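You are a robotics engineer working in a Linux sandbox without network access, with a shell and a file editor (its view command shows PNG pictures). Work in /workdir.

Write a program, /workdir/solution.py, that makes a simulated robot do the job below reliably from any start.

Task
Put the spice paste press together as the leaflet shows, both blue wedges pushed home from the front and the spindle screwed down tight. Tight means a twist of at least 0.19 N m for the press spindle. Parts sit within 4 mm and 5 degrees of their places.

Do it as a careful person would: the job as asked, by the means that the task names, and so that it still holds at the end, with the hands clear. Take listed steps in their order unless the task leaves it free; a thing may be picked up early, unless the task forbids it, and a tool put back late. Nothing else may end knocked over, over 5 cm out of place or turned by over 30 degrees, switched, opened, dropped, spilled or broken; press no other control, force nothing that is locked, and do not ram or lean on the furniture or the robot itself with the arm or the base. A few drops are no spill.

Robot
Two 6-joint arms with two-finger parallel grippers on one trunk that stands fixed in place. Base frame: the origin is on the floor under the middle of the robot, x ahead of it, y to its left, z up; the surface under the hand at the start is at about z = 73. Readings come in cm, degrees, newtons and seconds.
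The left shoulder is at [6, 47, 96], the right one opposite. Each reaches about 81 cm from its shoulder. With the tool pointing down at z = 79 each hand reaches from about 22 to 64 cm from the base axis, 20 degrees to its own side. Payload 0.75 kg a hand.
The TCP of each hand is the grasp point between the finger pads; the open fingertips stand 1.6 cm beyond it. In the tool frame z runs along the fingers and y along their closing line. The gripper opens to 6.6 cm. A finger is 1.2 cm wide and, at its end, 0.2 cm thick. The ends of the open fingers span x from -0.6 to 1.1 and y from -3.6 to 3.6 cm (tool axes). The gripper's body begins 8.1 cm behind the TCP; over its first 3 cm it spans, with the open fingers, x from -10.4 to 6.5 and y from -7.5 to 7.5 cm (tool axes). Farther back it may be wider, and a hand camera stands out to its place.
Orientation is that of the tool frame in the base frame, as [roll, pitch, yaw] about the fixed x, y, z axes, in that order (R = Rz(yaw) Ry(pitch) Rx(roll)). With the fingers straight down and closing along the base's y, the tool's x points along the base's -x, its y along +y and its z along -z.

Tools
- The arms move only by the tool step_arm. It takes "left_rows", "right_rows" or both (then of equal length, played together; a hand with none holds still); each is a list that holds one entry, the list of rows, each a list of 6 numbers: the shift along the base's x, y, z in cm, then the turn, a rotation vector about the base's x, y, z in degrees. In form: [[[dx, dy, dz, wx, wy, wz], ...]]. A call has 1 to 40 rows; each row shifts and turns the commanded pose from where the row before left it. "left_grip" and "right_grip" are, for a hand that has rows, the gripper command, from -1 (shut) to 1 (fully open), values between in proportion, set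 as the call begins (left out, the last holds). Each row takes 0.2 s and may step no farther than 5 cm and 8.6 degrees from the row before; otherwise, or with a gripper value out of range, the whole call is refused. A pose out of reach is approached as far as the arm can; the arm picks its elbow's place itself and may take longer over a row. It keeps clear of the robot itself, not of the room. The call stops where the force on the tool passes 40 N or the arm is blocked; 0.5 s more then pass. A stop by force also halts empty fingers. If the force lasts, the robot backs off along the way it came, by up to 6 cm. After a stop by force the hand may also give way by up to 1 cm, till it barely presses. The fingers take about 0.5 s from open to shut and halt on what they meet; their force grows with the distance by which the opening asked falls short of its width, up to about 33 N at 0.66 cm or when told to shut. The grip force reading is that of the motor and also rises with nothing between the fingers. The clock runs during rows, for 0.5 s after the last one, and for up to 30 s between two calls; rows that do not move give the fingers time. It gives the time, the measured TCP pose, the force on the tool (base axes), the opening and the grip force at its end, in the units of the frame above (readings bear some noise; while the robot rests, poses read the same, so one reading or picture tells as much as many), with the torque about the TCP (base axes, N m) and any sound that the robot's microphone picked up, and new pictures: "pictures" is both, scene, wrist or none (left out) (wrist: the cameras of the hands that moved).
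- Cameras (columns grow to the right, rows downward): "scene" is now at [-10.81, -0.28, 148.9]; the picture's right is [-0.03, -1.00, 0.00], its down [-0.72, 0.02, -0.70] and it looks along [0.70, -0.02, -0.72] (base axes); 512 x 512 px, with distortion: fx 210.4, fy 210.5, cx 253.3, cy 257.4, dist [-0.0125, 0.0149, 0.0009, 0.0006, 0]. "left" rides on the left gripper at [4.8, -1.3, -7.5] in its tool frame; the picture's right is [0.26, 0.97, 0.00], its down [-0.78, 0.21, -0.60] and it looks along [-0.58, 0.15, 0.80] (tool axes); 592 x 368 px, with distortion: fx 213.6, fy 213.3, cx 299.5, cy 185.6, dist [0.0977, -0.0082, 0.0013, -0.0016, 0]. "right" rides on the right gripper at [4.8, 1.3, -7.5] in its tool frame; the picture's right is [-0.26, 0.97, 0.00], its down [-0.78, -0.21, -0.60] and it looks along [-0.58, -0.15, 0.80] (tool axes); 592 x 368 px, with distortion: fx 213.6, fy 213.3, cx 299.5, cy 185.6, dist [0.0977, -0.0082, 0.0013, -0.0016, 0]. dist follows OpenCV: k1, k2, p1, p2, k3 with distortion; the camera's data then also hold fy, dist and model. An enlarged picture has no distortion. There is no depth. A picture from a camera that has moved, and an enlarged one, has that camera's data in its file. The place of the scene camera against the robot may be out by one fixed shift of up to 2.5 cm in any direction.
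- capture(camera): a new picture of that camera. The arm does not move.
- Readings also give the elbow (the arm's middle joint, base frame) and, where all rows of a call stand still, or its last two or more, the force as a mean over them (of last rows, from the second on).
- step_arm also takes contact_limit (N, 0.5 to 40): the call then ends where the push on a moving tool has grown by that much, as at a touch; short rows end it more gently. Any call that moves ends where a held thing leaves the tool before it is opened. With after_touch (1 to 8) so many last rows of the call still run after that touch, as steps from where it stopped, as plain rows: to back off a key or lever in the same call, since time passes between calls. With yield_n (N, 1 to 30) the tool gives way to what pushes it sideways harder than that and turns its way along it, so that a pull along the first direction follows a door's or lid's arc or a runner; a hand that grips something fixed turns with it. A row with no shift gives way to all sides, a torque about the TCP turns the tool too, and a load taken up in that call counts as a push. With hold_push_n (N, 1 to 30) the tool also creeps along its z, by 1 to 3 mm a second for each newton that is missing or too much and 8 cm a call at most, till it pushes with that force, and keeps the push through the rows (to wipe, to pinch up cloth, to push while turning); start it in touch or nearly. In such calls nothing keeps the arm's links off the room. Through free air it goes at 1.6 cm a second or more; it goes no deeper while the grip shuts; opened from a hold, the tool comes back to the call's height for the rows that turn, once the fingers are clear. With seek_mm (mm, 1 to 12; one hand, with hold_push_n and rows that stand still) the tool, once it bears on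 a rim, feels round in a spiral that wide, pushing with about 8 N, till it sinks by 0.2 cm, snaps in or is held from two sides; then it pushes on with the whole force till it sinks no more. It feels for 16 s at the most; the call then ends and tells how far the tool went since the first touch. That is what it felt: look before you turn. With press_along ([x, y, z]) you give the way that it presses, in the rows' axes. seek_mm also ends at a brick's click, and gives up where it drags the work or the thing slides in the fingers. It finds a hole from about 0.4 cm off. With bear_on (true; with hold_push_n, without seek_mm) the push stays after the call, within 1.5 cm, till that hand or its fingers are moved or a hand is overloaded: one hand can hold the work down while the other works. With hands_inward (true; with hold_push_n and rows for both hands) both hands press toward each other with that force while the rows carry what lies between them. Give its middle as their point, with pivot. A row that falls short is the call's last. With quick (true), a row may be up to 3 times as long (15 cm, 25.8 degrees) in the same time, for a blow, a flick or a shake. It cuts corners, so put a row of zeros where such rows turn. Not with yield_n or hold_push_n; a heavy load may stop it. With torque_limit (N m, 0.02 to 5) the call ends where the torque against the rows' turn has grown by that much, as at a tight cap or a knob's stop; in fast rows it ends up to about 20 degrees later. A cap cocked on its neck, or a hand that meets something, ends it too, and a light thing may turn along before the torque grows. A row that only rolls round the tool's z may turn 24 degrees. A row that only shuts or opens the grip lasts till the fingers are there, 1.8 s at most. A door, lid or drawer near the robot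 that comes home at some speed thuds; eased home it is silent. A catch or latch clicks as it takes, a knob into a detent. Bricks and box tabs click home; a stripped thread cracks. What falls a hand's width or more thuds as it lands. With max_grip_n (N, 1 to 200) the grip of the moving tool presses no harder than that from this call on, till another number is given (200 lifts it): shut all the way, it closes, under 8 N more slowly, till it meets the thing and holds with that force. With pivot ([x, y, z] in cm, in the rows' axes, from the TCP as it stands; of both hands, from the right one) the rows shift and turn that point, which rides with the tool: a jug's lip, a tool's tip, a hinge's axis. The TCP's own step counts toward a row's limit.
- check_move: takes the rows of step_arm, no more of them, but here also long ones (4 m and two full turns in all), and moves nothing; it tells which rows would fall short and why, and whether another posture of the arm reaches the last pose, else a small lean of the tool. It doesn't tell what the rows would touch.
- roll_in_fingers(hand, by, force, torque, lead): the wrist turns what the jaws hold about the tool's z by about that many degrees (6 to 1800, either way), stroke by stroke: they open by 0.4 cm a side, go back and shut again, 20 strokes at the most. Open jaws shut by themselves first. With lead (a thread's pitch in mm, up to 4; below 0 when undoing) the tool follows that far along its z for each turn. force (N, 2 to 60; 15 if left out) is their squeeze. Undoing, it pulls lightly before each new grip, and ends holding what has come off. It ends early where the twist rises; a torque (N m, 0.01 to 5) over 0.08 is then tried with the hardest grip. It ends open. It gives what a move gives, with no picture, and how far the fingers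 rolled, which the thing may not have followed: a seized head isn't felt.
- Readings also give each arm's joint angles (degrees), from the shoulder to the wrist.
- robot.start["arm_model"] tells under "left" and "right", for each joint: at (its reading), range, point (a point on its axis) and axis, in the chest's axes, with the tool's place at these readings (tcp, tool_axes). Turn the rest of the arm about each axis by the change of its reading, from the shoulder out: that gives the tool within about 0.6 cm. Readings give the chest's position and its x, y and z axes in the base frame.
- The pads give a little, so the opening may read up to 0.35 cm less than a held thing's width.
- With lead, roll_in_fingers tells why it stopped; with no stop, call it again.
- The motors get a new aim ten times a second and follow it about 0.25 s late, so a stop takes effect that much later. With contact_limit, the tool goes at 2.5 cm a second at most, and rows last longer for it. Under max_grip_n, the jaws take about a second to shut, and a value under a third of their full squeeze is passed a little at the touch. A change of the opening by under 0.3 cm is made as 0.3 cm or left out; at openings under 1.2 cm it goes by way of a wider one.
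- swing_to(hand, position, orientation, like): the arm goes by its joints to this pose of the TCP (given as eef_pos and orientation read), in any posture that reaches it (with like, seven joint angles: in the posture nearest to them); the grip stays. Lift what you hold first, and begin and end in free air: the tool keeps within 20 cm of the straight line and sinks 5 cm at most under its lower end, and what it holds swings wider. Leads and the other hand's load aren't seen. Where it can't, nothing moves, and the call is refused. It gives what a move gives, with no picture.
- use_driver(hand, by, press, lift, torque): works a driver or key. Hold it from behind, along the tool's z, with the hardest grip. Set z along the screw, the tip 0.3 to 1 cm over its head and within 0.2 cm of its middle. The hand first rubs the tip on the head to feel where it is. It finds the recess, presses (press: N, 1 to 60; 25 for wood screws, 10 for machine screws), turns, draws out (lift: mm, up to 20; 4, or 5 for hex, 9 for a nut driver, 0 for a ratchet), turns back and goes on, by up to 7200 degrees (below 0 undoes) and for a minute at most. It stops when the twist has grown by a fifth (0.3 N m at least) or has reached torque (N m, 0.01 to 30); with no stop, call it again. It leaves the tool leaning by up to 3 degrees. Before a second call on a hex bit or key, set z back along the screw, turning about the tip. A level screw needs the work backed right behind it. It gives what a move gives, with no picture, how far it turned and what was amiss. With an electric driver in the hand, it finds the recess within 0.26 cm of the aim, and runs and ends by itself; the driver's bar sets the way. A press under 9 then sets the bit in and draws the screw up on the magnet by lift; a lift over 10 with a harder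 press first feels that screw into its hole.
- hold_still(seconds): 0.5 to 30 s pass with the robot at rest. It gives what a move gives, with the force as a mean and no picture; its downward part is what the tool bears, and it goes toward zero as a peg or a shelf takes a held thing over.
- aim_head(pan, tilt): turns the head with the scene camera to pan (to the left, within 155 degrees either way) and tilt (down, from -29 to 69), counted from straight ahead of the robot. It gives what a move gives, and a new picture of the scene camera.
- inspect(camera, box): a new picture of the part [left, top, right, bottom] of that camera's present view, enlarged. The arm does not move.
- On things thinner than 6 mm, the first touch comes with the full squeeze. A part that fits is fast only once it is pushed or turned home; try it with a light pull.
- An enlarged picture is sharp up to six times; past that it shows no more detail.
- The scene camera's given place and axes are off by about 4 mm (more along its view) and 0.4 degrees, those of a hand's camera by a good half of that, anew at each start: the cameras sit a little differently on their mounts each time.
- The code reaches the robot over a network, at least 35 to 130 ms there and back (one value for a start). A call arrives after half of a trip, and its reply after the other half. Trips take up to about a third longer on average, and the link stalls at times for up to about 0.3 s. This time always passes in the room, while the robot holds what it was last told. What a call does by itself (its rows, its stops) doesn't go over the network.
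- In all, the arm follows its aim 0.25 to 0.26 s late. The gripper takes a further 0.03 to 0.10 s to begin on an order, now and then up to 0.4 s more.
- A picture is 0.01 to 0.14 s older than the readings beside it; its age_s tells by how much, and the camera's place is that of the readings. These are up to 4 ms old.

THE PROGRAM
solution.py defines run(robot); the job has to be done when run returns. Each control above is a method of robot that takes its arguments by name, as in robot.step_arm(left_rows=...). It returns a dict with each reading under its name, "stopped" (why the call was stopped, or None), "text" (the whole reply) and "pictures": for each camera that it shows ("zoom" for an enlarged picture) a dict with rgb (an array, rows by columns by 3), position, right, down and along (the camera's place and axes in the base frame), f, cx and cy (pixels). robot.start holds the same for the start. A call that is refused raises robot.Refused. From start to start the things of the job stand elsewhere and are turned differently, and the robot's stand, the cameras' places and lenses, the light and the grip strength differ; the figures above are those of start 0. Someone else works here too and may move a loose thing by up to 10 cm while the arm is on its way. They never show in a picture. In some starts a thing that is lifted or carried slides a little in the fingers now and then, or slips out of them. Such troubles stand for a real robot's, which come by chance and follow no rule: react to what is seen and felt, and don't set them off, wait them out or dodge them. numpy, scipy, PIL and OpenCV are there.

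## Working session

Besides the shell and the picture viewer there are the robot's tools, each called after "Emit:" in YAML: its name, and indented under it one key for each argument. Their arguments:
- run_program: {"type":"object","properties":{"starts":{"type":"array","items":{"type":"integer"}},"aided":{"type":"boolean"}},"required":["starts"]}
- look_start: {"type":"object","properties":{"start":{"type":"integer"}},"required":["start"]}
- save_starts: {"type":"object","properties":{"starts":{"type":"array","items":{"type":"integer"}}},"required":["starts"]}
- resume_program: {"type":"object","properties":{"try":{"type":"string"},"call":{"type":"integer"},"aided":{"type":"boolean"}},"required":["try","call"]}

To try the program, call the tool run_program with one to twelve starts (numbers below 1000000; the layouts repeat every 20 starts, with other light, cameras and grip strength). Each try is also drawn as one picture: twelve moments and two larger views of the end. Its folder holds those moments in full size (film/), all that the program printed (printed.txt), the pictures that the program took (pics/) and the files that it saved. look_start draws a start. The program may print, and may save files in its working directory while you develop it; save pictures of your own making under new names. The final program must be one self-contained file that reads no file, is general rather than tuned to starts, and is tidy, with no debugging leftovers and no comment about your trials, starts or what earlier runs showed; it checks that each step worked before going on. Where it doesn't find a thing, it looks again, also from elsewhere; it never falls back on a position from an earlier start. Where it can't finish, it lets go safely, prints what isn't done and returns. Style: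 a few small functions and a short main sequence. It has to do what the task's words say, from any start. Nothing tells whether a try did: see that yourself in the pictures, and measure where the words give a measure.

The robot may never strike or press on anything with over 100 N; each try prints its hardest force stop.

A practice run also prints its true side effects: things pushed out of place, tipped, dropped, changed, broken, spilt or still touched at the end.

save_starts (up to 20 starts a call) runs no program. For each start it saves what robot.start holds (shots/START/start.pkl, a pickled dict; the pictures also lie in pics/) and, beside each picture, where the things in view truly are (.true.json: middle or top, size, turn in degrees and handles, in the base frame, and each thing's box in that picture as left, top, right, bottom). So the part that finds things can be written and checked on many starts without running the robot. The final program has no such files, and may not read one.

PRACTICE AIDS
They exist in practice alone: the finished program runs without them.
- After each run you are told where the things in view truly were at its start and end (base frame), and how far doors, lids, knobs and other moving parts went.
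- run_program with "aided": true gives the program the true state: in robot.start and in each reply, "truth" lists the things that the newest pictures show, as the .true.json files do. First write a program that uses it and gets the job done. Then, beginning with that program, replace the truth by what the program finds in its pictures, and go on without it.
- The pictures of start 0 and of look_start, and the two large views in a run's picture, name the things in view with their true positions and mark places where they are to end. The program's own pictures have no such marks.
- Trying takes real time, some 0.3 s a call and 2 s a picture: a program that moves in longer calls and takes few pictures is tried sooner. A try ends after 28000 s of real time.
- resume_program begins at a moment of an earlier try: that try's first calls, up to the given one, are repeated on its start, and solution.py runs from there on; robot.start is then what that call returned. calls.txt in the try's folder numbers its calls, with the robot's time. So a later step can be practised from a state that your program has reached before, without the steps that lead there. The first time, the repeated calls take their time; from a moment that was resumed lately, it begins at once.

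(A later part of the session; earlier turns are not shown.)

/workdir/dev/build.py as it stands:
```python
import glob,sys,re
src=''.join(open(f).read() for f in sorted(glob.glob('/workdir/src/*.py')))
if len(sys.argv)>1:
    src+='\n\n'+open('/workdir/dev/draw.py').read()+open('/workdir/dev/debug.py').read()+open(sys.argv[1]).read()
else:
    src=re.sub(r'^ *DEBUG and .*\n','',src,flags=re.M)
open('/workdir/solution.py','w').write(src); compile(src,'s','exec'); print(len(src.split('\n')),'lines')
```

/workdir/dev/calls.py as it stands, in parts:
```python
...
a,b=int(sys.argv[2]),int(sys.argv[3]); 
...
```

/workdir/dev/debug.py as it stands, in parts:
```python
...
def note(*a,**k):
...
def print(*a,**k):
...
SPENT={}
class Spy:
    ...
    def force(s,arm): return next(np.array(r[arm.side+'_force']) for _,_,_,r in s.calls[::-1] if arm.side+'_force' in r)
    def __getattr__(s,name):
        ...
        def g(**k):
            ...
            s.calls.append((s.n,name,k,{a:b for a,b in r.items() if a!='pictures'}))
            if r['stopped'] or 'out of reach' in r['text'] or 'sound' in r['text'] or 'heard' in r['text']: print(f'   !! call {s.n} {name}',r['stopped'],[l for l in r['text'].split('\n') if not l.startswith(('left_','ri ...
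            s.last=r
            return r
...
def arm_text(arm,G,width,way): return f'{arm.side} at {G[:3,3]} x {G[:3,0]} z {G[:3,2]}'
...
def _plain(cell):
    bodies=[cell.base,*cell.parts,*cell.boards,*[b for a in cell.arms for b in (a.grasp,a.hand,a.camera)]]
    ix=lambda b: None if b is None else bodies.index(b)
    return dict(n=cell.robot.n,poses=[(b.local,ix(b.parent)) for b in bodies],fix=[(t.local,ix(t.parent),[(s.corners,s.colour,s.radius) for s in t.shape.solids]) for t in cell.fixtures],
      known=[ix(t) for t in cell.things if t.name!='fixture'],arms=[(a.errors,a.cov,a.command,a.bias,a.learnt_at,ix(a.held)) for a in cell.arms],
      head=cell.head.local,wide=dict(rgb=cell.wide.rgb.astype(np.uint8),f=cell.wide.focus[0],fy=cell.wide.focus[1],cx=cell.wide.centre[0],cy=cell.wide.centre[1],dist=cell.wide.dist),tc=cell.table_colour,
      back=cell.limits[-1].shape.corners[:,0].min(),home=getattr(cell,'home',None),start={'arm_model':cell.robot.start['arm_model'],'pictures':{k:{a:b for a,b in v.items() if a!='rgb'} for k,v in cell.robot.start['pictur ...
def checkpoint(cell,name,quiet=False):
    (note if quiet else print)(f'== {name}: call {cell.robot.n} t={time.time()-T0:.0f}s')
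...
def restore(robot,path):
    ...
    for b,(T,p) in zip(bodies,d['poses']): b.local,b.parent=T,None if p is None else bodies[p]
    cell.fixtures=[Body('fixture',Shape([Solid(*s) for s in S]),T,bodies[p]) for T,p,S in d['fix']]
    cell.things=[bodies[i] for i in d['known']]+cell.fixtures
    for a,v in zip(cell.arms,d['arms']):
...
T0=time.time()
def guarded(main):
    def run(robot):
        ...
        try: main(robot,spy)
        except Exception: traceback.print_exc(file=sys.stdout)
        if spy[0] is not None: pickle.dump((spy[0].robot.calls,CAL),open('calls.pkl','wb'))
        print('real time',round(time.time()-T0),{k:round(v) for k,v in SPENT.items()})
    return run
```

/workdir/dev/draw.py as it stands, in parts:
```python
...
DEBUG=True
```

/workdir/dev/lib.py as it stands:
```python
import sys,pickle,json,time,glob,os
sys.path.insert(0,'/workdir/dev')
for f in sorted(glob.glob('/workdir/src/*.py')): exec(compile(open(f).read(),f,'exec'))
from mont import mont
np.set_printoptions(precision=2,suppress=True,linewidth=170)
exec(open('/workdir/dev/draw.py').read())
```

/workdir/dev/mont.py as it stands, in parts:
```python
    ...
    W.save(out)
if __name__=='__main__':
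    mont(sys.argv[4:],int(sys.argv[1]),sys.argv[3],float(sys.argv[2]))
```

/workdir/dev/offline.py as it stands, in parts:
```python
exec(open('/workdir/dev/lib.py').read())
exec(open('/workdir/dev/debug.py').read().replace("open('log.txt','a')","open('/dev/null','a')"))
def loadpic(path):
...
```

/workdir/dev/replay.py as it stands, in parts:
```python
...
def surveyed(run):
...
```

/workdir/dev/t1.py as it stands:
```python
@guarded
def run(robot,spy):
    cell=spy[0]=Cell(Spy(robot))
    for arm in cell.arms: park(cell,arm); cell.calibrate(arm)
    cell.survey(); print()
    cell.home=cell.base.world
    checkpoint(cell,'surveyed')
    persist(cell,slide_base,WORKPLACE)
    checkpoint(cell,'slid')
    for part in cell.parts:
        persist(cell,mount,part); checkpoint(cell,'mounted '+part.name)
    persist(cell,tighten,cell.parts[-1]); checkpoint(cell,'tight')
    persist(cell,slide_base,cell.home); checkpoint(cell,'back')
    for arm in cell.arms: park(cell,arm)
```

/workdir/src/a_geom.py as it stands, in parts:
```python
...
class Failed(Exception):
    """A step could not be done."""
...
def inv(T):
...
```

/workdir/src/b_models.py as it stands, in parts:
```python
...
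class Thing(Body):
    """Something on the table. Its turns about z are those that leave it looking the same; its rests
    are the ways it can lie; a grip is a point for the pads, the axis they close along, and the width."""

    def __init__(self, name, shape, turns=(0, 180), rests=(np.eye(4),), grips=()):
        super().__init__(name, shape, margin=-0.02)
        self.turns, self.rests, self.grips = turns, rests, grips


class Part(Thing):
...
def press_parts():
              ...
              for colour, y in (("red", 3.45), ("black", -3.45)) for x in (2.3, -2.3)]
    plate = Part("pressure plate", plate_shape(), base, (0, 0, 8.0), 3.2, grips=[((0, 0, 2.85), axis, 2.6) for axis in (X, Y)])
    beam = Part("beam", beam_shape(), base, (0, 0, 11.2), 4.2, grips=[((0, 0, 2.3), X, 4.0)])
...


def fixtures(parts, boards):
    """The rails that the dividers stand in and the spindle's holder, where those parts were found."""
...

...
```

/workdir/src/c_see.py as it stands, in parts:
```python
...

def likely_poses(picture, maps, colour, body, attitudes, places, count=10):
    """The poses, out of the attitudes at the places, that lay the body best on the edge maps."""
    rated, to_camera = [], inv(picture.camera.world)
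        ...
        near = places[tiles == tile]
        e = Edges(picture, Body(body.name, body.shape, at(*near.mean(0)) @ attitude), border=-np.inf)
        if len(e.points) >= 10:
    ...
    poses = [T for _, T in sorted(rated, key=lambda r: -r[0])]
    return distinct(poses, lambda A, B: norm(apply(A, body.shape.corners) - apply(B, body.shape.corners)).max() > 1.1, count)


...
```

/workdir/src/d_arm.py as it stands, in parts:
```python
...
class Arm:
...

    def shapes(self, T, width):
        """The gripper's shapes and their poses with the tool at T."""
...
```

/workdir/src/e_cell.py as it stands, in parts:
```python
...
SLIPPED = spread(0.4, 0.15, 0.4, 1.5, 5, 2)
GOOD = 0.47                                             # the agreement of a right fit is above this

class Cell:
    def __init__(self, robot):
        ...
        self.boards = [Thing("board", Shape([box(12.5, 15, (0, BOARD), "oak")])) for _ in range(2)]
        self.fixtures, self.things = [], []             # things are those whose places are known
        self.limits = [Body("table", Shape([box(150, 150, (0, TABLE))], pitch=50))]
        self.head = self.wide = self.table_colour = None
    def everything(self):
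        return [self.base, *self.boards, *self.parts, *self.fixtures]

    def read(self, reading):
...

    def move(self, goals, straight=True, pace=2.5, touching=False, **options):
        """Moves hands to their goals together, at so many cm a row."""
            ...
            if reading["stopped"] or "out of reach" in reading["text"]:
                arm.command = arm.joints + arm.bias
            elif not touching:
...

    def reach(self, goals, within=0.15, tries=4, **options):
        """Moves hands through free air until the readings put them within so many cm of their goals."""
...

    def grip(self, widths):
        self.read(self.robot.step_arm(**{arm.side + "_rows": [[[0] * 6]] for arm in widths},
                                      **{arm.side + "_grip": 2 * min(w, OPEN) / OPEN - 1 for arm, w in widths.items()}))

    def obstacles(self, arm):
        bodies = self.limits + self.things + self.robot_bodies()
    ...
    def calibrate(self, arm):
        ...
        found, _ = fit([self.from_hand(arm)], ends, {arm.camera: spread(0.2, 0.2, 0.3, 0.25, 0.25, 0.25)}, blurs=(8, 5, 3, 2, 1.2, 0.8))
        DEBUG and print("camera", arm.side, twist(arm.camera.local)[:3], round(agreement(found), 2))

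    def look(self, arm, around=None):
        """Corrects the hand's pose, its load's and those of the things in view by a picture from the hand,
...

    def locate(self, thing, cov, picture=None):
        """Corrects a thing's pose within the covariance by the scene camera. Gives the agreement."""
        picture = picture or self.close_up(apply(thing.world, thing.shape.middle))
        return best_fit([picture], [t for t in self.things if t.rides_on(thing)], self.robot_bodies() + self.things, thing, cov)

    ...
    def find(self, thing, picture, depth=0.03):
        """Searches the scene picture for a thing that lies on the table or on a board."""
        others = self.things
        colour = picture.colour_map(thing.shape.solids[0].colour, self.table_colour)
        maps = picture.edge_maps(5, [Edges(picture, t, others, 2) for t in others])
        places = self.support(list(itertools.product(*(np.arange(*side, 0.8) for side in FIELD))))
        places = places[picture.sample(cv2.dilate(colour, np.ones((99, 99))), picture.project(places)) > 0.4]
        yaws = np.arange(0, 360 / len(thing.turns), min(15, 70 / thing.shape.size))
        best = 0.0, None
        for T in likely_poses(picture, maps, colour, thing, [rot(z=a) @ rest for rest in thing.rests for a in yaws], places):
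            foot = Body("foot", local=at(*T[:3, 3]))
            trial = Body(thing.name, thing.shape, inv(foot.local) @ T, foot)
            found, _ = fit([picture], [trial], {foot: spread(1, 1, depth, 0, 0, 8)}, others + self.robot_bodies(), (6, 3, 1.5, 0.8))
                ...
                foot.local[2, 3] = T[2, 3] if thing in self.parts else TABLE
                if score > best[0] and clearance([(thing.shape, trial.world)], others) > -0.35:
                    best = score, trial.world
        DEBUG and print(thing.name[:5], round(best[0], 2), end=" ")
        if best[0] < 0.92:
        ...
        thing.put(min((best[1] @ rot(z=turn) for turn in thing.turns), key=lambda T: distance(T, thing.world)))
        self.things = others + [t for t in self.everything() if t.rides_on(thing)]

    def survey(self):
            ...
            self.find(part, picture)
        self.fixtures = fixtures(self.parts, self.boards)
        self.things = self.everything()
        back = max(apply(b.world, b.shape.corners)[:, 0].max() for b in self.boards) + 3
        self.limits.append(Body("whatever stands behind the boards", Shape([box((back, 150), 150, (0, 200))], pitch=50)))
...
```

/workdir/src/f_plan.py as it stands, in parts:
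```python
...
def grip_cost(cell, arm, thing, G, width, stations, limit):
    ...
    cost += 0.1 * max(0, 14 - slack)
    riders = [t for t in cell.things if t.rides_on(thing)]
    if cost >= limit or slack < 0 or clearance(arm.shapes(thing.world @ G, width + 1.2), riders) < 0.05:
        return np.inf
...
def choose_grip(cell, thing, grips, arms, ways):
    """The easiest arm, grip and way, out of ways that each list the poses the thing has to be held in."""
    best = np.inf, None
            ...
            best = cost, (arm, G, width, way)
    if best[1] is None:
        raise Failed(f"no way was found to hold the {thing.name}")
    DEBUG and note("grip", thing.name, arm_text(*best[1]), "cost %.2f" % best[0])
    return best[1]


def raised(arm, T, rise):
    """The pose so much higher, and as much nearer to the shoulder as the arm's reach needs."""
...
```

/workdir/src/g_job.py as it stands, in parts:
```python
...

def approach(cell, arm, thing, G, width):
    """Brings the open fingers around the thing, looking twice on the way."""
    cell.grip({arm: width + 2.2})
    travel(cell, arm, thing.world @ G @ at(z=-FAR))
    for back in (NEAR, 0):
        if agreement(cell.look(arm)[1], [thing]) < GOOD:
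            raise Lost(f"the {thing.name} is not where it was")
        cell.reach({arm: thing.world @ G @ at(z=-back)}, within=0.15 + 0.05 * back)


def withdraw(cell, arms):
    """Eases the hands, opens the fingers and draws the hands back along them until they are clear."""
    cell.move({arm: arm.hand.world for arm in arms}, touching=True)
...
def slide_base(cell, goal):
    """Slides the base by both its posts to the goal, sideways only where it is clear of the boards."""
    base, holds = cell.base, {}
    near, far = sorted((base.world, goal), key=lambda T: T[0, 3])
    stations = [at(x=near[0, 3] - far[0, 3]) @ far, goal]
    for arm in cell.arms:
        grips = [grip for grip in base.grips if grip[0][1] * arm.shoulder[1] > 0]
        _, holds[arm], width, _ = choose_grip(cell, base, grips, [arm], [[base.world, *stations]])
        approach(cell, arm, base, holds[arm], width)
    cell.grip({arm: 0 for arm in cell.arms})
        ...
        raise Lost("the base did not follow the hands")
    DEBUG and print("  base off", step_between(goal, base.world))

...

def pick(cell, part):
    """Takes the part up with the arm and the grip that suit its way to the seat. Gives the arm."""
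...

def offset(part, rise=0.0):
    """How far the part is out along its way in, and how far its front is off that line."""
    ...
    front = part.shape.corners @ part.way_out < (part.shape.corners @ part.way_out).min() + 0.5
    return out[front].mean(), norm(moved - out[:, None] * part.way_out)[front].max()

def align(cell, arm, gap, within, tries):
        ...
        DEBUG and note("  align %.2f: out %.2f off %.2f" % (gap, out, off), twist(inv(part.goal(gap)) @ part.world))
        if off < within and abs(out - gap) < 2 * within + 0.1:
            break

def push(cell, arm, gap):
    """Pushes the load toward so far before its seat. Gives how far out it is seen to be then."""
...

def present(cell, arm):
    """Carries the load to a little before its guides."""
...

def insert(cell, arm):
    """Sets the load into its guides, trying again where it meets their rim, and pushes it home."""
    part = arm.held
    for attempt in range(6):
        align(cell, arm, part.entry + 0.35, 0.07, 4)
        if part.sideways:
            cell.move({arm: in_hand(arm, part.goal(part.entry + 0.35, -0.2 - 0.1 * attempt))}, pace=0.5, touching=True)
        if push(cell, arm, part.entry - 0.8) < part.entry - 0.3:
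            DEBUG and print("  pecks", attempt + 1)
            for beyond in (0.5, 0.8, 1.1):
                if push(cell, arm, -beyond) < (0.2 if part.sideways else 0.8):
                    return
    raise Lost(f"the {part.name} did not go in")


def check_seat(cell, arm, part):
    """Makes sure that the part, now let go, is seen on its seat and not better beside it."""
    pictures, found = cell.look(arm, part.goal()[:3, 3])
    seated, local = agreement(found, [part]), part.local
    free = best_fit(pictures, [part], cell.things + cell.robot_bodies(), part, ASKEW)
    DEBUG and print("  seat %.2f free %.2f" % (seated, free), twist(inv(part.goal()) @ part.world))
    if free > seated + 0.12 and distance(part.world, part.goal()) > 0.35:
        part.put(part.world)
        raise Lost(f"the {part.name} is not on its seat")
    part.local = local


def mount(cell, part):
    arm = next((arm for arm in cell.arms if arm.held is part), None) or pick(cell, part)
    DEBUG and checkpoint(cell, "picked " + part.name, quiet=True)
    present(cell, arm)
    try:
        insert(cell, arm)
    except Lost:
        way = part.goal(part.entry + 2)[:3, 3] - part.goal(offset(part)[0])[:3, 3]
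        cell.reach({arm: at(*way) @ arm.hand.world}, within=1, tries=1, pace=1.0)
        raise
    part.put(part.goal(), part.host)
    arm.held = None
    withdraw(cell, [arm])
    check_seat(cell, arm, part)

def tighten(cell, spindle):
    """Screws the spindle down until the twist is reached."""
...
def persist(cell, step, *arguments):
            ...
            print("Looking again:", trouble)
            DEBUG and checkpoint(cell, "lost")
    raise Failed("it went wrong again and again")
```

View /tmp/a.jpg

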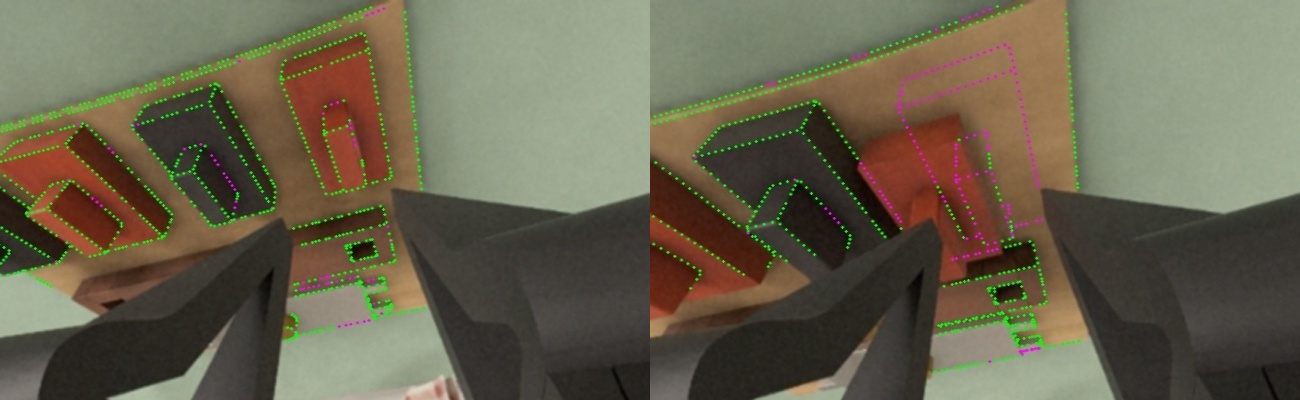

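```bash
cd /workdir; ls runs/027_start0/look02[123]*; python3 dev/calls.py 027_start0 206 236 | cut -c1-150; python3 - <<'E'
import cv2,glob,numpy as np
fs=sorted(glob.glob('/workdir/runs/027_start0/look02[23]*'))[:2]
cv2.imwrite('/tmp/a.jpg',np.hstack([cv2.imread(f)[:400,100:750] for f in fs]))
E
```

```text
runs/027_start0/look0211.jpg
runs/027_start0/look0213.jpg
runs/027_start0/look0231.jpg
runs/027_start0/look0233.jpg
runs/027_start0/look0237.jpg
206 step_ l 3 [ 0.1   0.16  3.86  0.02 -0.01  0.01] {} -> [30.19  3.39 87.97] [-178.5    0.3    4.7] F [-0.7  1.8 -6.3] w 1.58 
207 step_ l 38 [ -8.63  41.84  13.24  -3.77   3.17 179.07] {} -> [ 22.03  44.67 103.8 ] [-178.5    2.1 -176.5] F [ 6.8 -0.1  4.1] w 1.58 
208 step_ r 1 [0 0 0 0 0 0] {'right_grip': 0.03} -> [ 23.86 -43.64 103.98] [ 179.8   -2.2 -178.5] F [ 0.6  0.3 -0.6] w 3.49 
209 step_ r 15 [ 22.68  26.34 -18.29   0.18 -16.17   3.1 ] {} -> [ 46.23 -17.93  85.02] [-179.1   13.3 -175.9] F [-7.1 -5.4  1.2] w 3.49 
210 step_ r 3 [ 0.53 -0.33  1.52  0.82 -0.04 -0.79] {} -> [ 46.67 -18.06  85.63] [-179.5   12.7 -176.5] F [-3.6 -2.7 -2.4] w 3.49 
212 step_ r 5 [ 1.37  0.1  -5.81 -0.31 -0.14  0.64] {} -> [ 47.84 -17.8   80.92] [-179.9   13.5 -176. ] F [-7.3 -5.9  2.9] w 3.49 
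214 step_ r 3 [-0.27  0.16  0.8   0.48 -0.3   0.06] {} -> [ 47.84 -17.7   80.91] [-179.8   13.6 -176. ] F [ 4.6  2.4 -0.6] w 3.49 
215 step_ r 1 [0 0 0 0 0 0] {'right_grip': 0.45} -> [ 47.84 -17.74  80.9 ] [-179.7   13.6 -175.9] F [-4.6 -3.6 -0.9] w 4.79 
216 step_ r 3 [-0.5   0.17  1.75  0.22 -0.32  0.26] {} -> [ 47.47 -17.67  81.9 ] [-179.8   13.4 -176. ] F [ 8.8  6.9 -4.2] w 4.79 
217 step_ r 4 [-1.17 -0.09  3.84  0.05  0.12  0.02] {} -> [ 46.38 -17.58  85.91] [-179.9   13.5 -175.9] F [ 6.7  6.  -4. ] w 4.79 
218 step_ r 15 [-23.6  -26.41  17.02   0.32  15.34  -2.45] {} -> [ 23.28 -43.6  104.87] [ 178.2   -0.9 -178.4] F [6.2 1.6 2.3] w 4.79 
219 step_ r 4 [ 0.53  0.1  -1.39 -1.34  1.91  0.5 ] {} -> [ 23.46 -43.62 103.79] [ 179.1   -2.  -177.9] F [ 0.6 -1.7  4.6] w 4.79 
228 step_ r 1 [0 0 0 0 0 0] {'right_grip': 0.03} -> [ 23.42 -43.6  103.59] [ 179.2   -2.3 -177.9] F [-1.9 -0.1 -0.4] w 3.39 
229 step_ r 15 [ 24.78  23.95 -18.04   0.47 -16.31   3.36] {} -> [ 47.78 -20.02  84.72] [-179.6   13.2 -174.6] F [-6.4 -5.9  1.5] w 3.39 
230 step_ r 3 [ 0.63 -0.51  1.56  0.89 -0.13 -1.04] {} -> [ 48.23 -20.4   85.06] [-180.    12.7 -175.4] F [-3.4 -1.3 -3.7] w 3.39 
232 step_ r 4 [ 1.59 -0.02 -5.27 -0.47 -0.2  -0.27] {} -> [ 49.91 -20.35  81.2 ] [ 179.9   13.5 -175.8] F [-7.5 -6.   2.5] w 3.39 
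234 step_ r 4 [ 0.77  0.04 -3.04 -0.03  0.13 -0.07] {} -> [ 50.62 -20.34  78.09] [ 179.9   13.5 -175.8] F [-7.5 -4.7  2.3] w 3.39 
235 step_ r 1 [0 0 0 0 0 0] {'right_grip': -1.0} -> [ 50.78 -20.24  78.12] [ 179.8   13.6 -175.9] F [-9.6 -5.3  1.3] w 1.09 
236 step_ r 7 [ 0.21  0.55  6.68  1.45 -1.34  0.27] {} -> [ 50.75 -20.17  82.62] [ 179.5   13.4 -176.3] F [-1.1 -0.8 -5.8] w 1.09 
```

View /tmp/a.jpg

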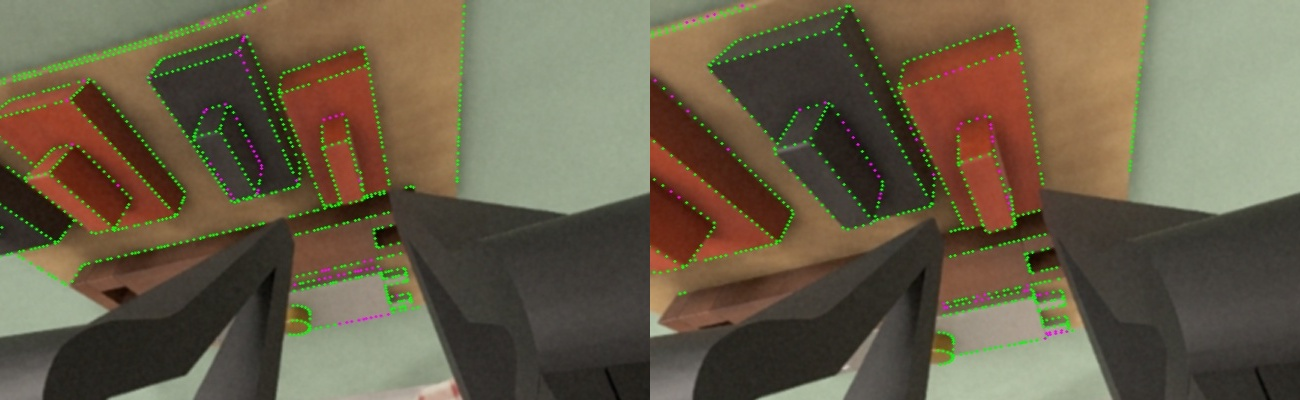

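```bash
cd /workdir; cat > dev/ed.py <<'E'
def sub(f,a,b):
    f='/workdir/'+f; s=open(f).read(); assert s.count(a)==1,(f,a,s.count(a)); open(f,'w').write(s.replace(a,b))
def between(f,a,b,new):
    """replace from a up to (not including) b; b None = end of file"""
    f='/workdir/'+f; s=open(f).read(); assert s.count(a)==1,(f,a,s.count(a)); i=s.index(a); j=len(s) if b is None else s.index(b,i+1); open(f,'w').write(s[:i]+new+s[j:])
A,B,C,D,E,F,G=('src/'+n+'.py' for n in 'a_geom b_models c_see d_arm e_cell f_plan g_job'.split())
E
python3 - <<'EOF'
exec(open('/workdir/dev/ed.py').read())
between(B,'def fixtures(parts, boards):',None,'''def stands(parts):
    """The rails that the dividers stand in at first, and the spindle's holder."""
    def rails(x, y, axis):
        return mirrored([box(x, y, (0, 1.15), "oak", 0.1)], axis)

    solids = {"long divider": rails((0.22, 1.02), 5, "x"), "short divider": rails(3.5, (0.22, 1.02), "y"),
              "spindle": mirrored([box((0.6, 1.78), 1.78, (-1, 2.98), "oak")], "x")
              + mirrored([box(0.6, (0.6, 1.78), (-1, 2.98), "oak")], "y")}
    return [Body("stand", Shape(solids[part.name]), parent=part) for part in parts if part.name in solids]
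''')
sub(B,'''grips=[((0, 0, 2.85), axis, 2.6) for axis in (X, Y)])''','''grips=[((0, 0, 2.85), X, 2.6)],
                 rough_grips=[((0, 0, 2.85), Y, 2.6)])''')
sub(B,'''a grip is a point for the pads, the axis they close along, and the width."""

    def __init__(self, name, shape, turns=(0, 180), rests=(np.eye(4),), grips=()):
        super().__init__(name, shape, margin=-0.02)
        self.turns, self.rests, self.grips = turns, rests, grips
''','''a grip is a point for the pads, the axis they close along, and the width.
    Rough grips serve only to move it to a better place."""

    def __init__(self, name, shape, turns=(0, 180), rests=(np.eye(4),), grips=(), rough_grips=()):
        super().__init__(name, shape, margin=-0.02)
        self.turns, self.rests, self.grips, self.rough_grips = turns, rests, grips, [*grips, *rough_grips]
''')
sub(E,'''        self.fixtures, self.things = [], []             # things are those whose places are known
''','''        self.stands = stands(self.parts)
        self.things = []                                # those whose places are known
''')
sub(E,'''        return [self.base, *self.boards, *self.parts, *self.fixtures]
''','''        return [self.base, *self.boards, *self.parts, *self.stands]

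    def riders(self, thing):
        """The thing and all that it carries."""
        return [t for t in self.everything() if t.rides_on(thing)]
''')
between(E,'    def move(self, goals','    def reach(self','''    def step(self, rows, **options):
        """Plays the arms' rows. Where a call is stopped, the commands fall back to the readings."""
        for first in range(0, max(map(len, rows.values())), 40):
            reading = self.read(self.robot.step_arm(**{arm.side + "_rows": [own[first:first + 40]] for arm, own in rows.items()}, **options))
            short = reading["stopped"] or "out of reach" in reading["text"]
            for arm in rows if short else ():
                arm.command = arm.joints
            if reading["stopped"]:
                raise Lost(reading["stopped"].split(";")[0])
            if short:
                return False
        return True

    def move(self, goals, straight=True, pace=2.5, touching=False):
        """Moves hands to their goals together, at so many cm a row."""
        longest = max(norm(np.reshape(step_between(A, B), (2, 3))) @ (1, 0.55)
                      for arm, T in goals.items() for A, B in itertools.pairwise(arm.poses_to(T, straight, 10)))
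        paths = {arm: arm.path_to(T, straight, int(10 * longest / pace) + 1) for arm, T in goals.items()}
        rows = {arm: arm.rows(path) for arm, path in paths.items()}
        count = max(map(len, rows.values()))
        if self.step({arm: [STILL] * (count - len(own)) + own + [STILL] for arm, own in rows.items()}) and not touching:
            for arm, path in paths.items():
                arm.bias = np.clip(arm.bias + 0.7 * np.clip(path[-1] - arm.joints, -1.5, 1.5), -4, 4)

''')
between(E,'    def grip(self, widths):','    def obstacles','''    def grip(self, widths):
        self.step({arm: [STILL] for arm in widths}, **{arm.side + "_grip": 2 * min(w, OPEN) / OPEN - 1 for arm, w in widths.items()})

''')
sub(E,'GOOD = 0.47 ','STILL = [0] * 6\nGOOD = 0.47 ')
between(E,'    def look(self, arm, around=None):','    def locate(self','''    def check_load(self, arm, picture):
        """Finds the load anew in the hand's picture if it has slid in the fingers."""
        others, fits = self.robot_bodies() + self.things, []
        for cov, guesses, handicap in ((GRIPPED, 0, 0), (SLIPPED, 3, 0.12)):
            arm.grasp.local = np.eye(4)
            fits.append((best_fit([picture], [arm.held], others, arm.grasp, cov, guesses) - handicap, arm.grasp.local))
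            if fits[0][0] > 0.62:
                break
        quality, arm.grasp.local = max(fits, key=lambda f: f[0])
        if quality > fits[0][0]:
            DEBUG and print("  slipped %.2f %.2f" % (fits[0][0], quality + 0.12), twist(arm.grasp.local))
            arm.held.local, arm.grasp.local = arm.grasp.local @ arm.held.local, np.eye(4)

    def look(self, arm, around=None):
        """Corrects the hand's pose, its load's and those of the things in view by a picture from the hand,
        and one from the scene camera if a point to look around is given. Gives the pictures and the edges."""
        pictures = [self.from_hand(arm)] + ([] if around is None else [self.close_up(around)])
        standing = [t for t in self.things if t is not arm.held]
        mounted = [p for p in self.parts if p.parent is p.host]
        cov = arm.doubt()
        free = {arm.hand: cov} | {t: AT_REST for t in standing if not t.parent} | {p: spread(*p.play) for p in mounted}
        if arm.held:
            free[arm.grasp] = GRIPPED
            self.check_load(arm, pictures[0])
        before = {frame: frame.local for frame in free}
        expected = before | {arm.grasp: np.eye(4)} | {p: p.seat for p in mounted}
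        unsure = norm(np.sqrt(np.diag(cov)) * (1, 1, 0.5, 0.2, 0.2, 0.1)) > 0.25
        for widening in (1, 6) if unsure else (0, 6):
            if widening:
                best_fit(pictures[:1], standing, self.robot_bodies() + self.things, arm.hand, widening * cov)
            found, left = fit(pictures, self.things, free, self.robot_bodies(), (2.0, 1.2, 0.8), expected)
            DEBUG and self.log(arm, pictures, found, before, cov)
            seen = [e for e in found if e.picture is pictures[0] and e.body is not arm.held]
            if agreement(seen) > GOOD or sum(len(e.points) for e in seen) < 40:
                arm.learn(left[arm.hand])
                return pictures, found
            for frame, local in before.items():
                frame.local = local
        raise Lost(f"the {arm.side} camera does not show what it should")

''')
sub(E,'''[t for t in self.things if t.rides_on(thing)], self.robot_bodies()''','''self.riders(thing), self.robot_bodies()''')
sub(E,'''        """Searches the scene picture for a thing that lies on the table or on a board."""
        others = self.things
        colour = picture.colour_map(thing.shape.solids[0].colour, self.table_colour)
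''','''        """Searches the picture for a thing, with all that it carries, on the table and on the boards."""
        others = self.things
        shape = Shape([Solid(apply(inv(thing.world) @ t.world, s.corners), s.colour, s.radius)
                       for t in self.riders(thing) for s in t.shape.solids])
        colour = picture.colour_map(shape.solids[0].colour, self.table_colour)
''')
sub(E,'''360 / len(thing.turns), min(15, 70 / thing.shape.size))''','''360 / len(thing.turns[:2]), min(15, 70 / shape.size))''')
sub(E,'''colour, thing, [rot''','''colour, shape, [rot''')
sub(E,'''Body(thing.name, thing.shape, inv(foot''','''Body(thing.name, shape, inv(foot''')
sub(E,'''clearance([(thing.shape, trial.world)], others)''','''clearance([(shape, trial.world)], others)''')
sub(E,'''others + [t for t in self.everything() if t.rides_on(thing)]''','''others + self.riders(thing)''')
sub(E,'''        self.fixtures = fixtures(self.parts, self.boards)
        self.things = self.everything()
''','''        for stand in self.stands:
            board = min(self.boards, key=lambda b: norm(b.world[:2, 3] - stand.world[:2, 3]))
            quarters = round((yaw_of(stand.world) - yaw_of(board.world)) / 90)
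            stand.put(at(*stand.world[:3, 3]) @ rot(z=yaw_of(board.world) + 90 * quarters), board)
''')
sub(E,'''DEBUG and print(thing.name[:5]''','''DEBUG and note(thing.name[:5]''')
sub(C,'def likely_poses(picture, maps, colour, body,','def likely_poses(picture, maps, colour, shape,')
sub(C,'that lay the body best on the edge maps','that lay the shape best on the edge maps')
sub(C,'Body(body.name, body.shape, at(*near','Body("trial", shape, at(*near')
sub(C,'norm(apply(A, body.shape.corners) - apply(B, body.shape.corners))','norm(apply(A, shape.corners) - apply(B, shape.corners))')
sub(E,'DEBUG and print("camera"','DEBUG and note("camera"')
sub(F,'''    riders = [t for t in cell.things if t.rides_on(thing)]
    if cost >= limit or slack < 0 or clearance(arm.shapes(thing.world @ G''','''    riders = cell.riders(thing)
    if cost >= limit or slack < 0 or clearance(arm.shapes(thing.world @ G''')
sub(F,'''    if best[1] is None:
        raise Failed(f"no way was found to hold the {thing.name}")
    DEBUG and note("grip", thing.name, arm_text(*best[1]), "cost %.2f" % best[0])
''','''    DEBUG and best[1] and note("grip", thing.name, arm_text(*best[1]), "cost %.2f" % best[0])
''')
sub(F,'the poses the thing has to be held in."""','the poses the thing has to be held in;\n    None where there is none."""')
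sub(F,'''def raised(arm, T, rise):''','''def free_spots(cell, part):
    """Poses in which the part could stand on the bare table, the nearest first."""
    others = [t for t in cell.things if t is not part]
    spots = [at(x, y, TABLE) @ rot(z=yaw) for x in (34, 40, 48) for y in (-34, -26, -4, 4, 30, 38) for yaw in (0, 90)]
    spots = [T for T in spots if clearance([(part.shape, T)], others) > 2.5]
    return sorted(spots, key=lambda T: norm(T[:2, 3] - part.world[:2, 3]) + 0.1 * abs(yaw_of(T)))


def raised(arm, T, rise):''')
between(G,'def approach(','def withdraw(','''def approach(cell, arm, thing, G, width):
    """Brings the open fingers around the thing, looking three times on the way."""
    cell.grip({arm: width + 2.2})
    travel(cell, arm, thing.world @ G @ at(z=-FAR))
    for back in (NEAR, 0, None):
        if agreement(cell.look(arm)[1], cell.riders(thing)) < GOOD - 0.1 * (back is None):
            raise Lost(f"the {thing.name} is not where it was")
        if back is not None:
            cell.reach({arm: thing.world @ G @ at(z=-back)}, within=0.15 + 0.05 * back)


''')
sub(G,'''    base, holds = cell.base, {}
''','''    base, holds = cell.base, {}
    if distance(base.world, goal) < 1.5:
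        return
''')
sub(G,'''        _, holds[arm], width, _ = choose_grip(cell, base, grips, [arm], [[base.world, *stations]])
''','''        plan = choose_grip(cell, base, grips, [arm], [[base.world, *stations]])
        if not plan:
            raise Failed("no way was found to hold the base")
        _, holds[arm], width, _ = plan
''')
between(G,'def pick(cell, part):','def offset(','''def ways(part, start, stations):
    return [[T, at(z=LIFT) @ T, *stations] for T in (start @ rot(z=turn) for turn in part.turns)]


def pick(cell, part, plan):
    """Takes the part up as planned. Gives the arm."""
    arm, G, width, way = plan
    part.put(way[0])
    for other in cell.arms:
        if other is not arm:
            park(cell, other)
    approach(cell, arm, part, G, width)
    cell.grip({arm: 0})
    DEBUG and note("closed", arm.width, width)
    if abs(arm.width + 0.1 - width) > 0.4:
        raise Lost(f"the fingers missed the {part.name}")
    arm.held, arm.grasp.local = part, np.eye(4)
    part.put(part.world, arm.grasp)
    cell.reach({arm: at(z=LIFT) @ arm.hand.world}, within=1, tries=2, pace=1.5)
    cell.look(arm)
    return arm


def release(cell, arm, T, host=None):
    arm.held.put(T, host)
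    arm.held = None
    withdraw(cell, [arm])


def set_down(cell, arm, spot):
    part = arm.held
    travel(cell, arm, in_hand(arm, at(z=3) @ spot))
    cell.look(arm)
    cell.reach({arm: in_hand(arm, at(z=0.7) @ spot)}, pace=1.5)
    cell.move({arm: in_hand(arm, at(z=-0.5) @ spot)}, pace=0.5, touching=True)
    cell.look(arm)
    release(cell, arm, at(*part.world[:2, 3], TABLE) @ rot(z=yaw_of(part.world)))


def fetch(cell, part):
    """Picks the part up in a grip that suits its seat, if need be after moving it to a better place."""
    seats = [part.goal(gap) for gap in (0, part.entry, part.entry + 3)]
    plan = choose_grip(cell, part, part.grips, cell.arms, ways(part, part.world, seats))
    if plan:
        return pick(cell, part, plan)
    for spot in free_spots(cell, part):
        plan = choose_grip(cell, part, part.rough_grips, cell.arms, ways(part, part.world, [spot]))
        if plan and choose_grip(cell, part, part.grips, cell.arms, ways(part, spot, seats)):
            set_down(cell, pick(cell, part, plan), spot)
            return fetch(cell, part)
    raise Failed(f"no way was found to hold the {part.name}")


''')
sub(G,'return out[front].mean(), norm','return out[front].max(), norm')
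sub(G,'abs(out - gap) < 2 * within + 0.1','abs(out - gap) < 2 * within + 0.15')
between(G,'def push(cell','def present(','''def push(cell, arm, G, gap):
    """Pushes the load, held by G, toward so far before its seat. Gives how far out it is seen to be then."""
    part = arm.held
    cell.move({arm: part.goal(gap, -0.2) @ G}, pace=0.5, touching=True)
    cell.look(arm, part.goal()[:3, 3])
    DEBUG and note("  push %.2f: out %.2f off %.2f" % (gap, *offset(part)), twist(inv(part.goal()) @ part.world), cell.robot.force(arm))
    return offset(part)[0]


''')
between(G,'def insert(cell','def tighten(','''def insert(cell, arm):
    """Sets the load into its guides, trying again where it meets their rim, and pushes it home."""
    part = arm.held
    for attempt in range(6):
        align(cell, arm, part.entry + 0.35, 0.07, 4)
        G = inv(part.world) @ arm.hand.world
        if part.sideways:
            cell.move({arm: part.goal(part.entry + 0.35, -0.2 - 0.1 * attempt) @ G}, pace=0.5, touching=True)
        if push(cell, arm, G, part.entry - 0.9) < part.entry - 0.3:
            for beyond in (0.5, 0.8, 1.1):
                if push(cell, arm, G, -beyond) < (0.2 if part.sideways else 0.5):
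                    DEBUG and print(f"{part.name[:5]}:{attempt + 1}", end=" ")
                    return
            back_out(cell, arm)
    raise Lost(f"the {part.name} did not go in")


def back_out(cell, arm):
    part = arm.held
    way = part.goal(part.entry + 1)[:3, 3] - part.goal(offset(part)[0])[:3, 3]
    cell.reach({arm: at(*way) @ arm.hand.world}, within=1, tries=2, pace=1.0)


def check_seat(cell, arm, part):
    """Makes sure that the part, now let go, is seen on its seat and not much better beside it."""
    pictures, found = cell.look(arm, part.goal()[:3, 3])
    seated, local = agreement(found, [part]), part.local
    DEBUG and note("  seat %.2f" % seated)
    if seated < GOOD:
        free = best_fit(pictures, [part], cell.things + cell.robot_bodies(), part, ASKEW)
        DEBUG and print("  seat %.2f free %.2f" % (seated, free), twist(inv(part.goal()) @ part.world))
        if free > seated + 0.2 and distance(part.world, part.goal()) > 0.35:
            part.put(part.world)
            raise Lost(f"the {part.name} is not on its seat")
        part.local = local


def mount(cell, part):
    if part.parent is part.host:
        return
    arm = next((arm for arm in cell.arms if arm.held is part), None) or fetch(cell, part)
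    DEBUG and checkpoint(cell, "picked " + part.name)
    present(cell, arm)
    try:
        insert(cell, arm)
    except Lost:
        back_out(cell, arm)
        raise
    release(cell, arm, part.goal(), part.host)
    check_seat(cell, arm, part)


''')
sub(G,'arm.command = arm.joints + arm.bias','arm.command = arm.joints')
sub(G,'DEBUG and checkpoint(cell, "lost")','DEBUG and checkpoint(cell, "lost", False)')
sub(G,'DEBUG and print("  base off"','DEBUG and note("  base off"')
Dd='dev/debug.py'
sub(Dd,'quiet=False','quiet=True')
s=open('/workdir/dev/debug.py').read()
s=s.replace('*cell.boards,*[b for a','*cell.boards,*cell.stands,*[b for a')
s=s.replace(",fix=[(t.local,ix(t.parent),[(s.corners,s.colour,s.radius) for s in t.shape.solids]) for t in cell.fixtures]","")
s=s.replace(" if t.name!='fixture'","").replace("+cell.fixtures","")
s='\n'.join(l for l in s.split('\n') if 'cell.fixtures=' not in l)
s=s.replace("print(f'   !! call {s.n} {name}',r['stopped'],[l for l in r['text'].split('\\n') if not l.startswith(('left_','right_','chest','head','time','left joints','right joints'))])","note(f'   !! call {s.n} {name}',[l for l in r['text'].split('\\n') if not l.startswith(('left_','right_','chest','head','time','left joints','right joints'))])")
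s=s.replace("except Exception: traceback.print_exc(file=sys.stdout)","except Exception as e: note(traceback.format_exc()); print('EXC',repr(e))")
s=s.replace("print('real time',round(time.time()-T0),{k:round(v) for k,v in SPENT.items()})","note('real time',round(time.time()-T0),{k:round(v) for k,v in SPENT.items()})")
open('/workdir/dev/debug.py','w').write(s)
sub('dev/t1.py','cell.survey(); print()','cell.survey(); note()')
EOF
grep -n "command = arm.joints" src/*.py; sed -i 's/^exec(open(.\/workdir\/dev\/debug.py.).read().replace.*/exec(open("\/workdir\/dev\/debug.py").read().replace("open(\\x27log.txt\\x27,\\x27a\\x27)","open(\\x27\/dev\/null\\x27,\\x27a\\x27)")); note=print=_print/' dev/offline.py; head -3 dev/offline.py
cat > /tmp/t.py <<'E'
exec(open('/workdir/dev/replay.py').read())
for k in sys.argv[1:]:
    t=time.time(); cell=surveyed(k); print(time.time()-t)
print([twist(s.world)[[0,1,2,5]] for s in cell.stands])
E
python3 /tmp/t.py 027_start0 027_start1 027_start2
```

```text
src/e_cell.py:48:                arm.command = arm.joints
src/g_job.py:234:        arm.command = arm.joints
exec(open('/workdir/dev/lib.py').read())
exec(open("/workdir/dev/debug.py").read().replace("open(\x27log.txt\x27,\x27a\x27)","open(\x27/dev/null\x27,\x27a\x27)")); note=print=_print
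def loadpic(path):
base 1.22 board 1.61 board 1.58 mould 1.33 spind 1.32 beam 1.44 red b 1.39 red b 1.27 black 1.32 black 1.28 wedge 1.43 wedge 1.43 press 1.17 long  1.22 short 1.13 
20.25941562652588
base 1.22 board 1.6 board 1.5 mould 1.32 spind 1.34 beam 1.36 red b 1.26 red b 1.24 black 1.32 black 1.3 wedge 1.47 wedge 1.46 press 1.26 long  1.2 short 1.14 
20.824763536453247
base 1.18 board 1.57 board 1.56 mould 1.32 spind 1.29 beam 1.42 red b 1.46 red b 1.29 black 1.36 black 1.32 wedge 1.46 wedge 1.46 press 1.12 long  1.11 short 1.11 
20.909505367279053
[array([53.93, 37.55, 73.8 ,  0.02]), array([48.21, 37.55, 73.8 , 90.02]), array([64.02, 22.04, 74.8 ,  0.02])]
```

```bash
cd /workdir; python3 - <<'EOF'
exec(open('/workdir/dev/ed.py').read())
sub(E,"                arm.command = arm.joints\n","                arm.forget_command()\n")
sub(G,"        arm.command = arm.joints\n","        arm.forget_command()\n")
sub(D,"    def shapes(self, T, width):",'''    def forget_command(self):
        """Takes the command to be where the robot has set it by itself: at the readings, before they sagged."""
        self.command = self.joints + self.bias - np.clip(self.bias, -FRICTION, FRICTION)

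    def shapes(self, T, width):''')
EOF
cat > dev/plan.py <<'E'
exec(open('/workdir/dev/replay.py').read())
def plan_all(cell,work=None):
    work=WORKPLACE if work is None else work
    home=cell.base.world; base=cell.base
    def slide(goal):
        near, far = sorted((base.world, goal), key=lambda T: T[0, 3])
        st=[at(x=near[0, 3] - far[0, 3]) @ far, goal]
        for arm in cell.arms:
            t=time.time(); p=choose_grip(cell,base,[g for g in base.grips if g[0][1]*arm.shoulder[1]>0],[arm],[[base.world,*st]]); print('   ',p is not None,round(time.time()-t,1))
        base.put(goal)
    slide(work)
    for part in cell.parts:
        t=time.time()
        seats=[part.goal(g) for g in (0,part.entry,part.entry+3)]
        p=choose_grip(cell,part,part.grips,cell.arms,ways(part,part.world,seats))
        if not p:
            for spot in free_spots(cell,part):
                p=choose_grip(cell,part,part.rough_grips,cell.arms,ways(part,part.world,[spot]))
                if p and choose_grip(cell,part,part.grips,cell.arms,ways(part,spot,seats)): print('  via',twist(spot)); break
            else: print('NO WAY',part.name)
        print('   ',round(time.time()-t,1))
        part.put(part.goal(),part.host)
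    slide(home)
if __name__=='__main__':
    plan_all(surveyed(sys.argv[1]))
E
python3 dev/plan.py 027_start1 | paste -sd' ' | sed 's/grip/\ngrip/g'
```

```text
base 1.22 board 1.6 board 1.5 mould 1.32 spind 1.34 beam 1.36 red b 1.26 red b 1.24 black 1.32 black 1.3 wedge 1.47 wedge 1.46 press 1.26 long  1.2 short 1.14  
grip base left at [ 0.3  10.    5.47] x [-0.87  0.   -0.5 ] z [ 0.5   0.   -0.87] cost 0.60     True 0.2 
grip base right at [ 0.   -9.7   6.17] x [ 0.   -0.87 -0.5 ] z [ 0.    0.5  -0.87] cost 0.60     True 0.2 
grip mould frame left at [-4.8  -2.85  3.2 ] x [0. 1. 0.] z [ 0.  0. -1.] cost 0.00     0.2 
grip long divider left at [ 0.   -2.75  3.8 ] x [0. 1. 0.] z [ 0.  0. -1.] cost 0.70     0.7 
grip short divider left at [2.45 0.   3.8 ] x [-1.  0.  0.] z [ 0.  0. -1.] cost 0.76     0.9 
grip red block right at [0.   0.34 4.69] x [ 0.   -0.97 -0.26] z [ 0.    0.26 -0.97] cost 1.91     0.3 
grip red block right at [ 0.   -0.35  4.55] x [0.   0.99 0.13] z [ 0.    0.13 -0.99] cost 1.61     0.4 
grip black block right at [ 0.   -0.35  4.6 ] x [0. 1. 0.] z [ 0.  0. -1.] cost 1.39     0.4 
grip black block right at [ 0.   -0.35  4.6 ] x [0. 1. 0.] z [ 0.  0. -1.] cost 1.39     0.2 
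grip pressure plate right at [ 0.   -0.34  2.76] x [0.   0.97 0.26] z [ 0.    0.26 -0.97] cost 2.53     0.2 
grip beam right at [0.   0.35 2.35] x [ 0.   -0.99 -0.13] z [ 0.    0.13 -0.99] cost 1.65     0.3 
grip wedge left at [-1.68  0.    2.33] x [-0.92  0.   -0.38] z [ 0.38  0.   -0.92] cost 2.15     0.3 
grip wedge left at [-2.35  0.    2.2 ] x [1. 0. 0.] z [ 0.  0. -1.] cost 1.60     0.4 
grip spindle left at [-0.3   0.    6.23] x [0.87 0.   0.5 ] z [ 0.5   0.   -0.87] cost 0.60     0.2 
grip base left at [0.   9.82 5.6 ] x [ 0.    0.5  -0.87] z [ 0.   -0.87 -0.5 ] cost 1.36     True 0.7 
grip base right at [ 0.   -9.82  5.6 ] x [ 0.   -0.5  -0.87] z [ 0.    0.87 -0.5 ] cost 1.43     True 0.8
```

```bash
cd /workdir; python3 dev/build.py dev/t1.py
```

```text
1429 lines
```

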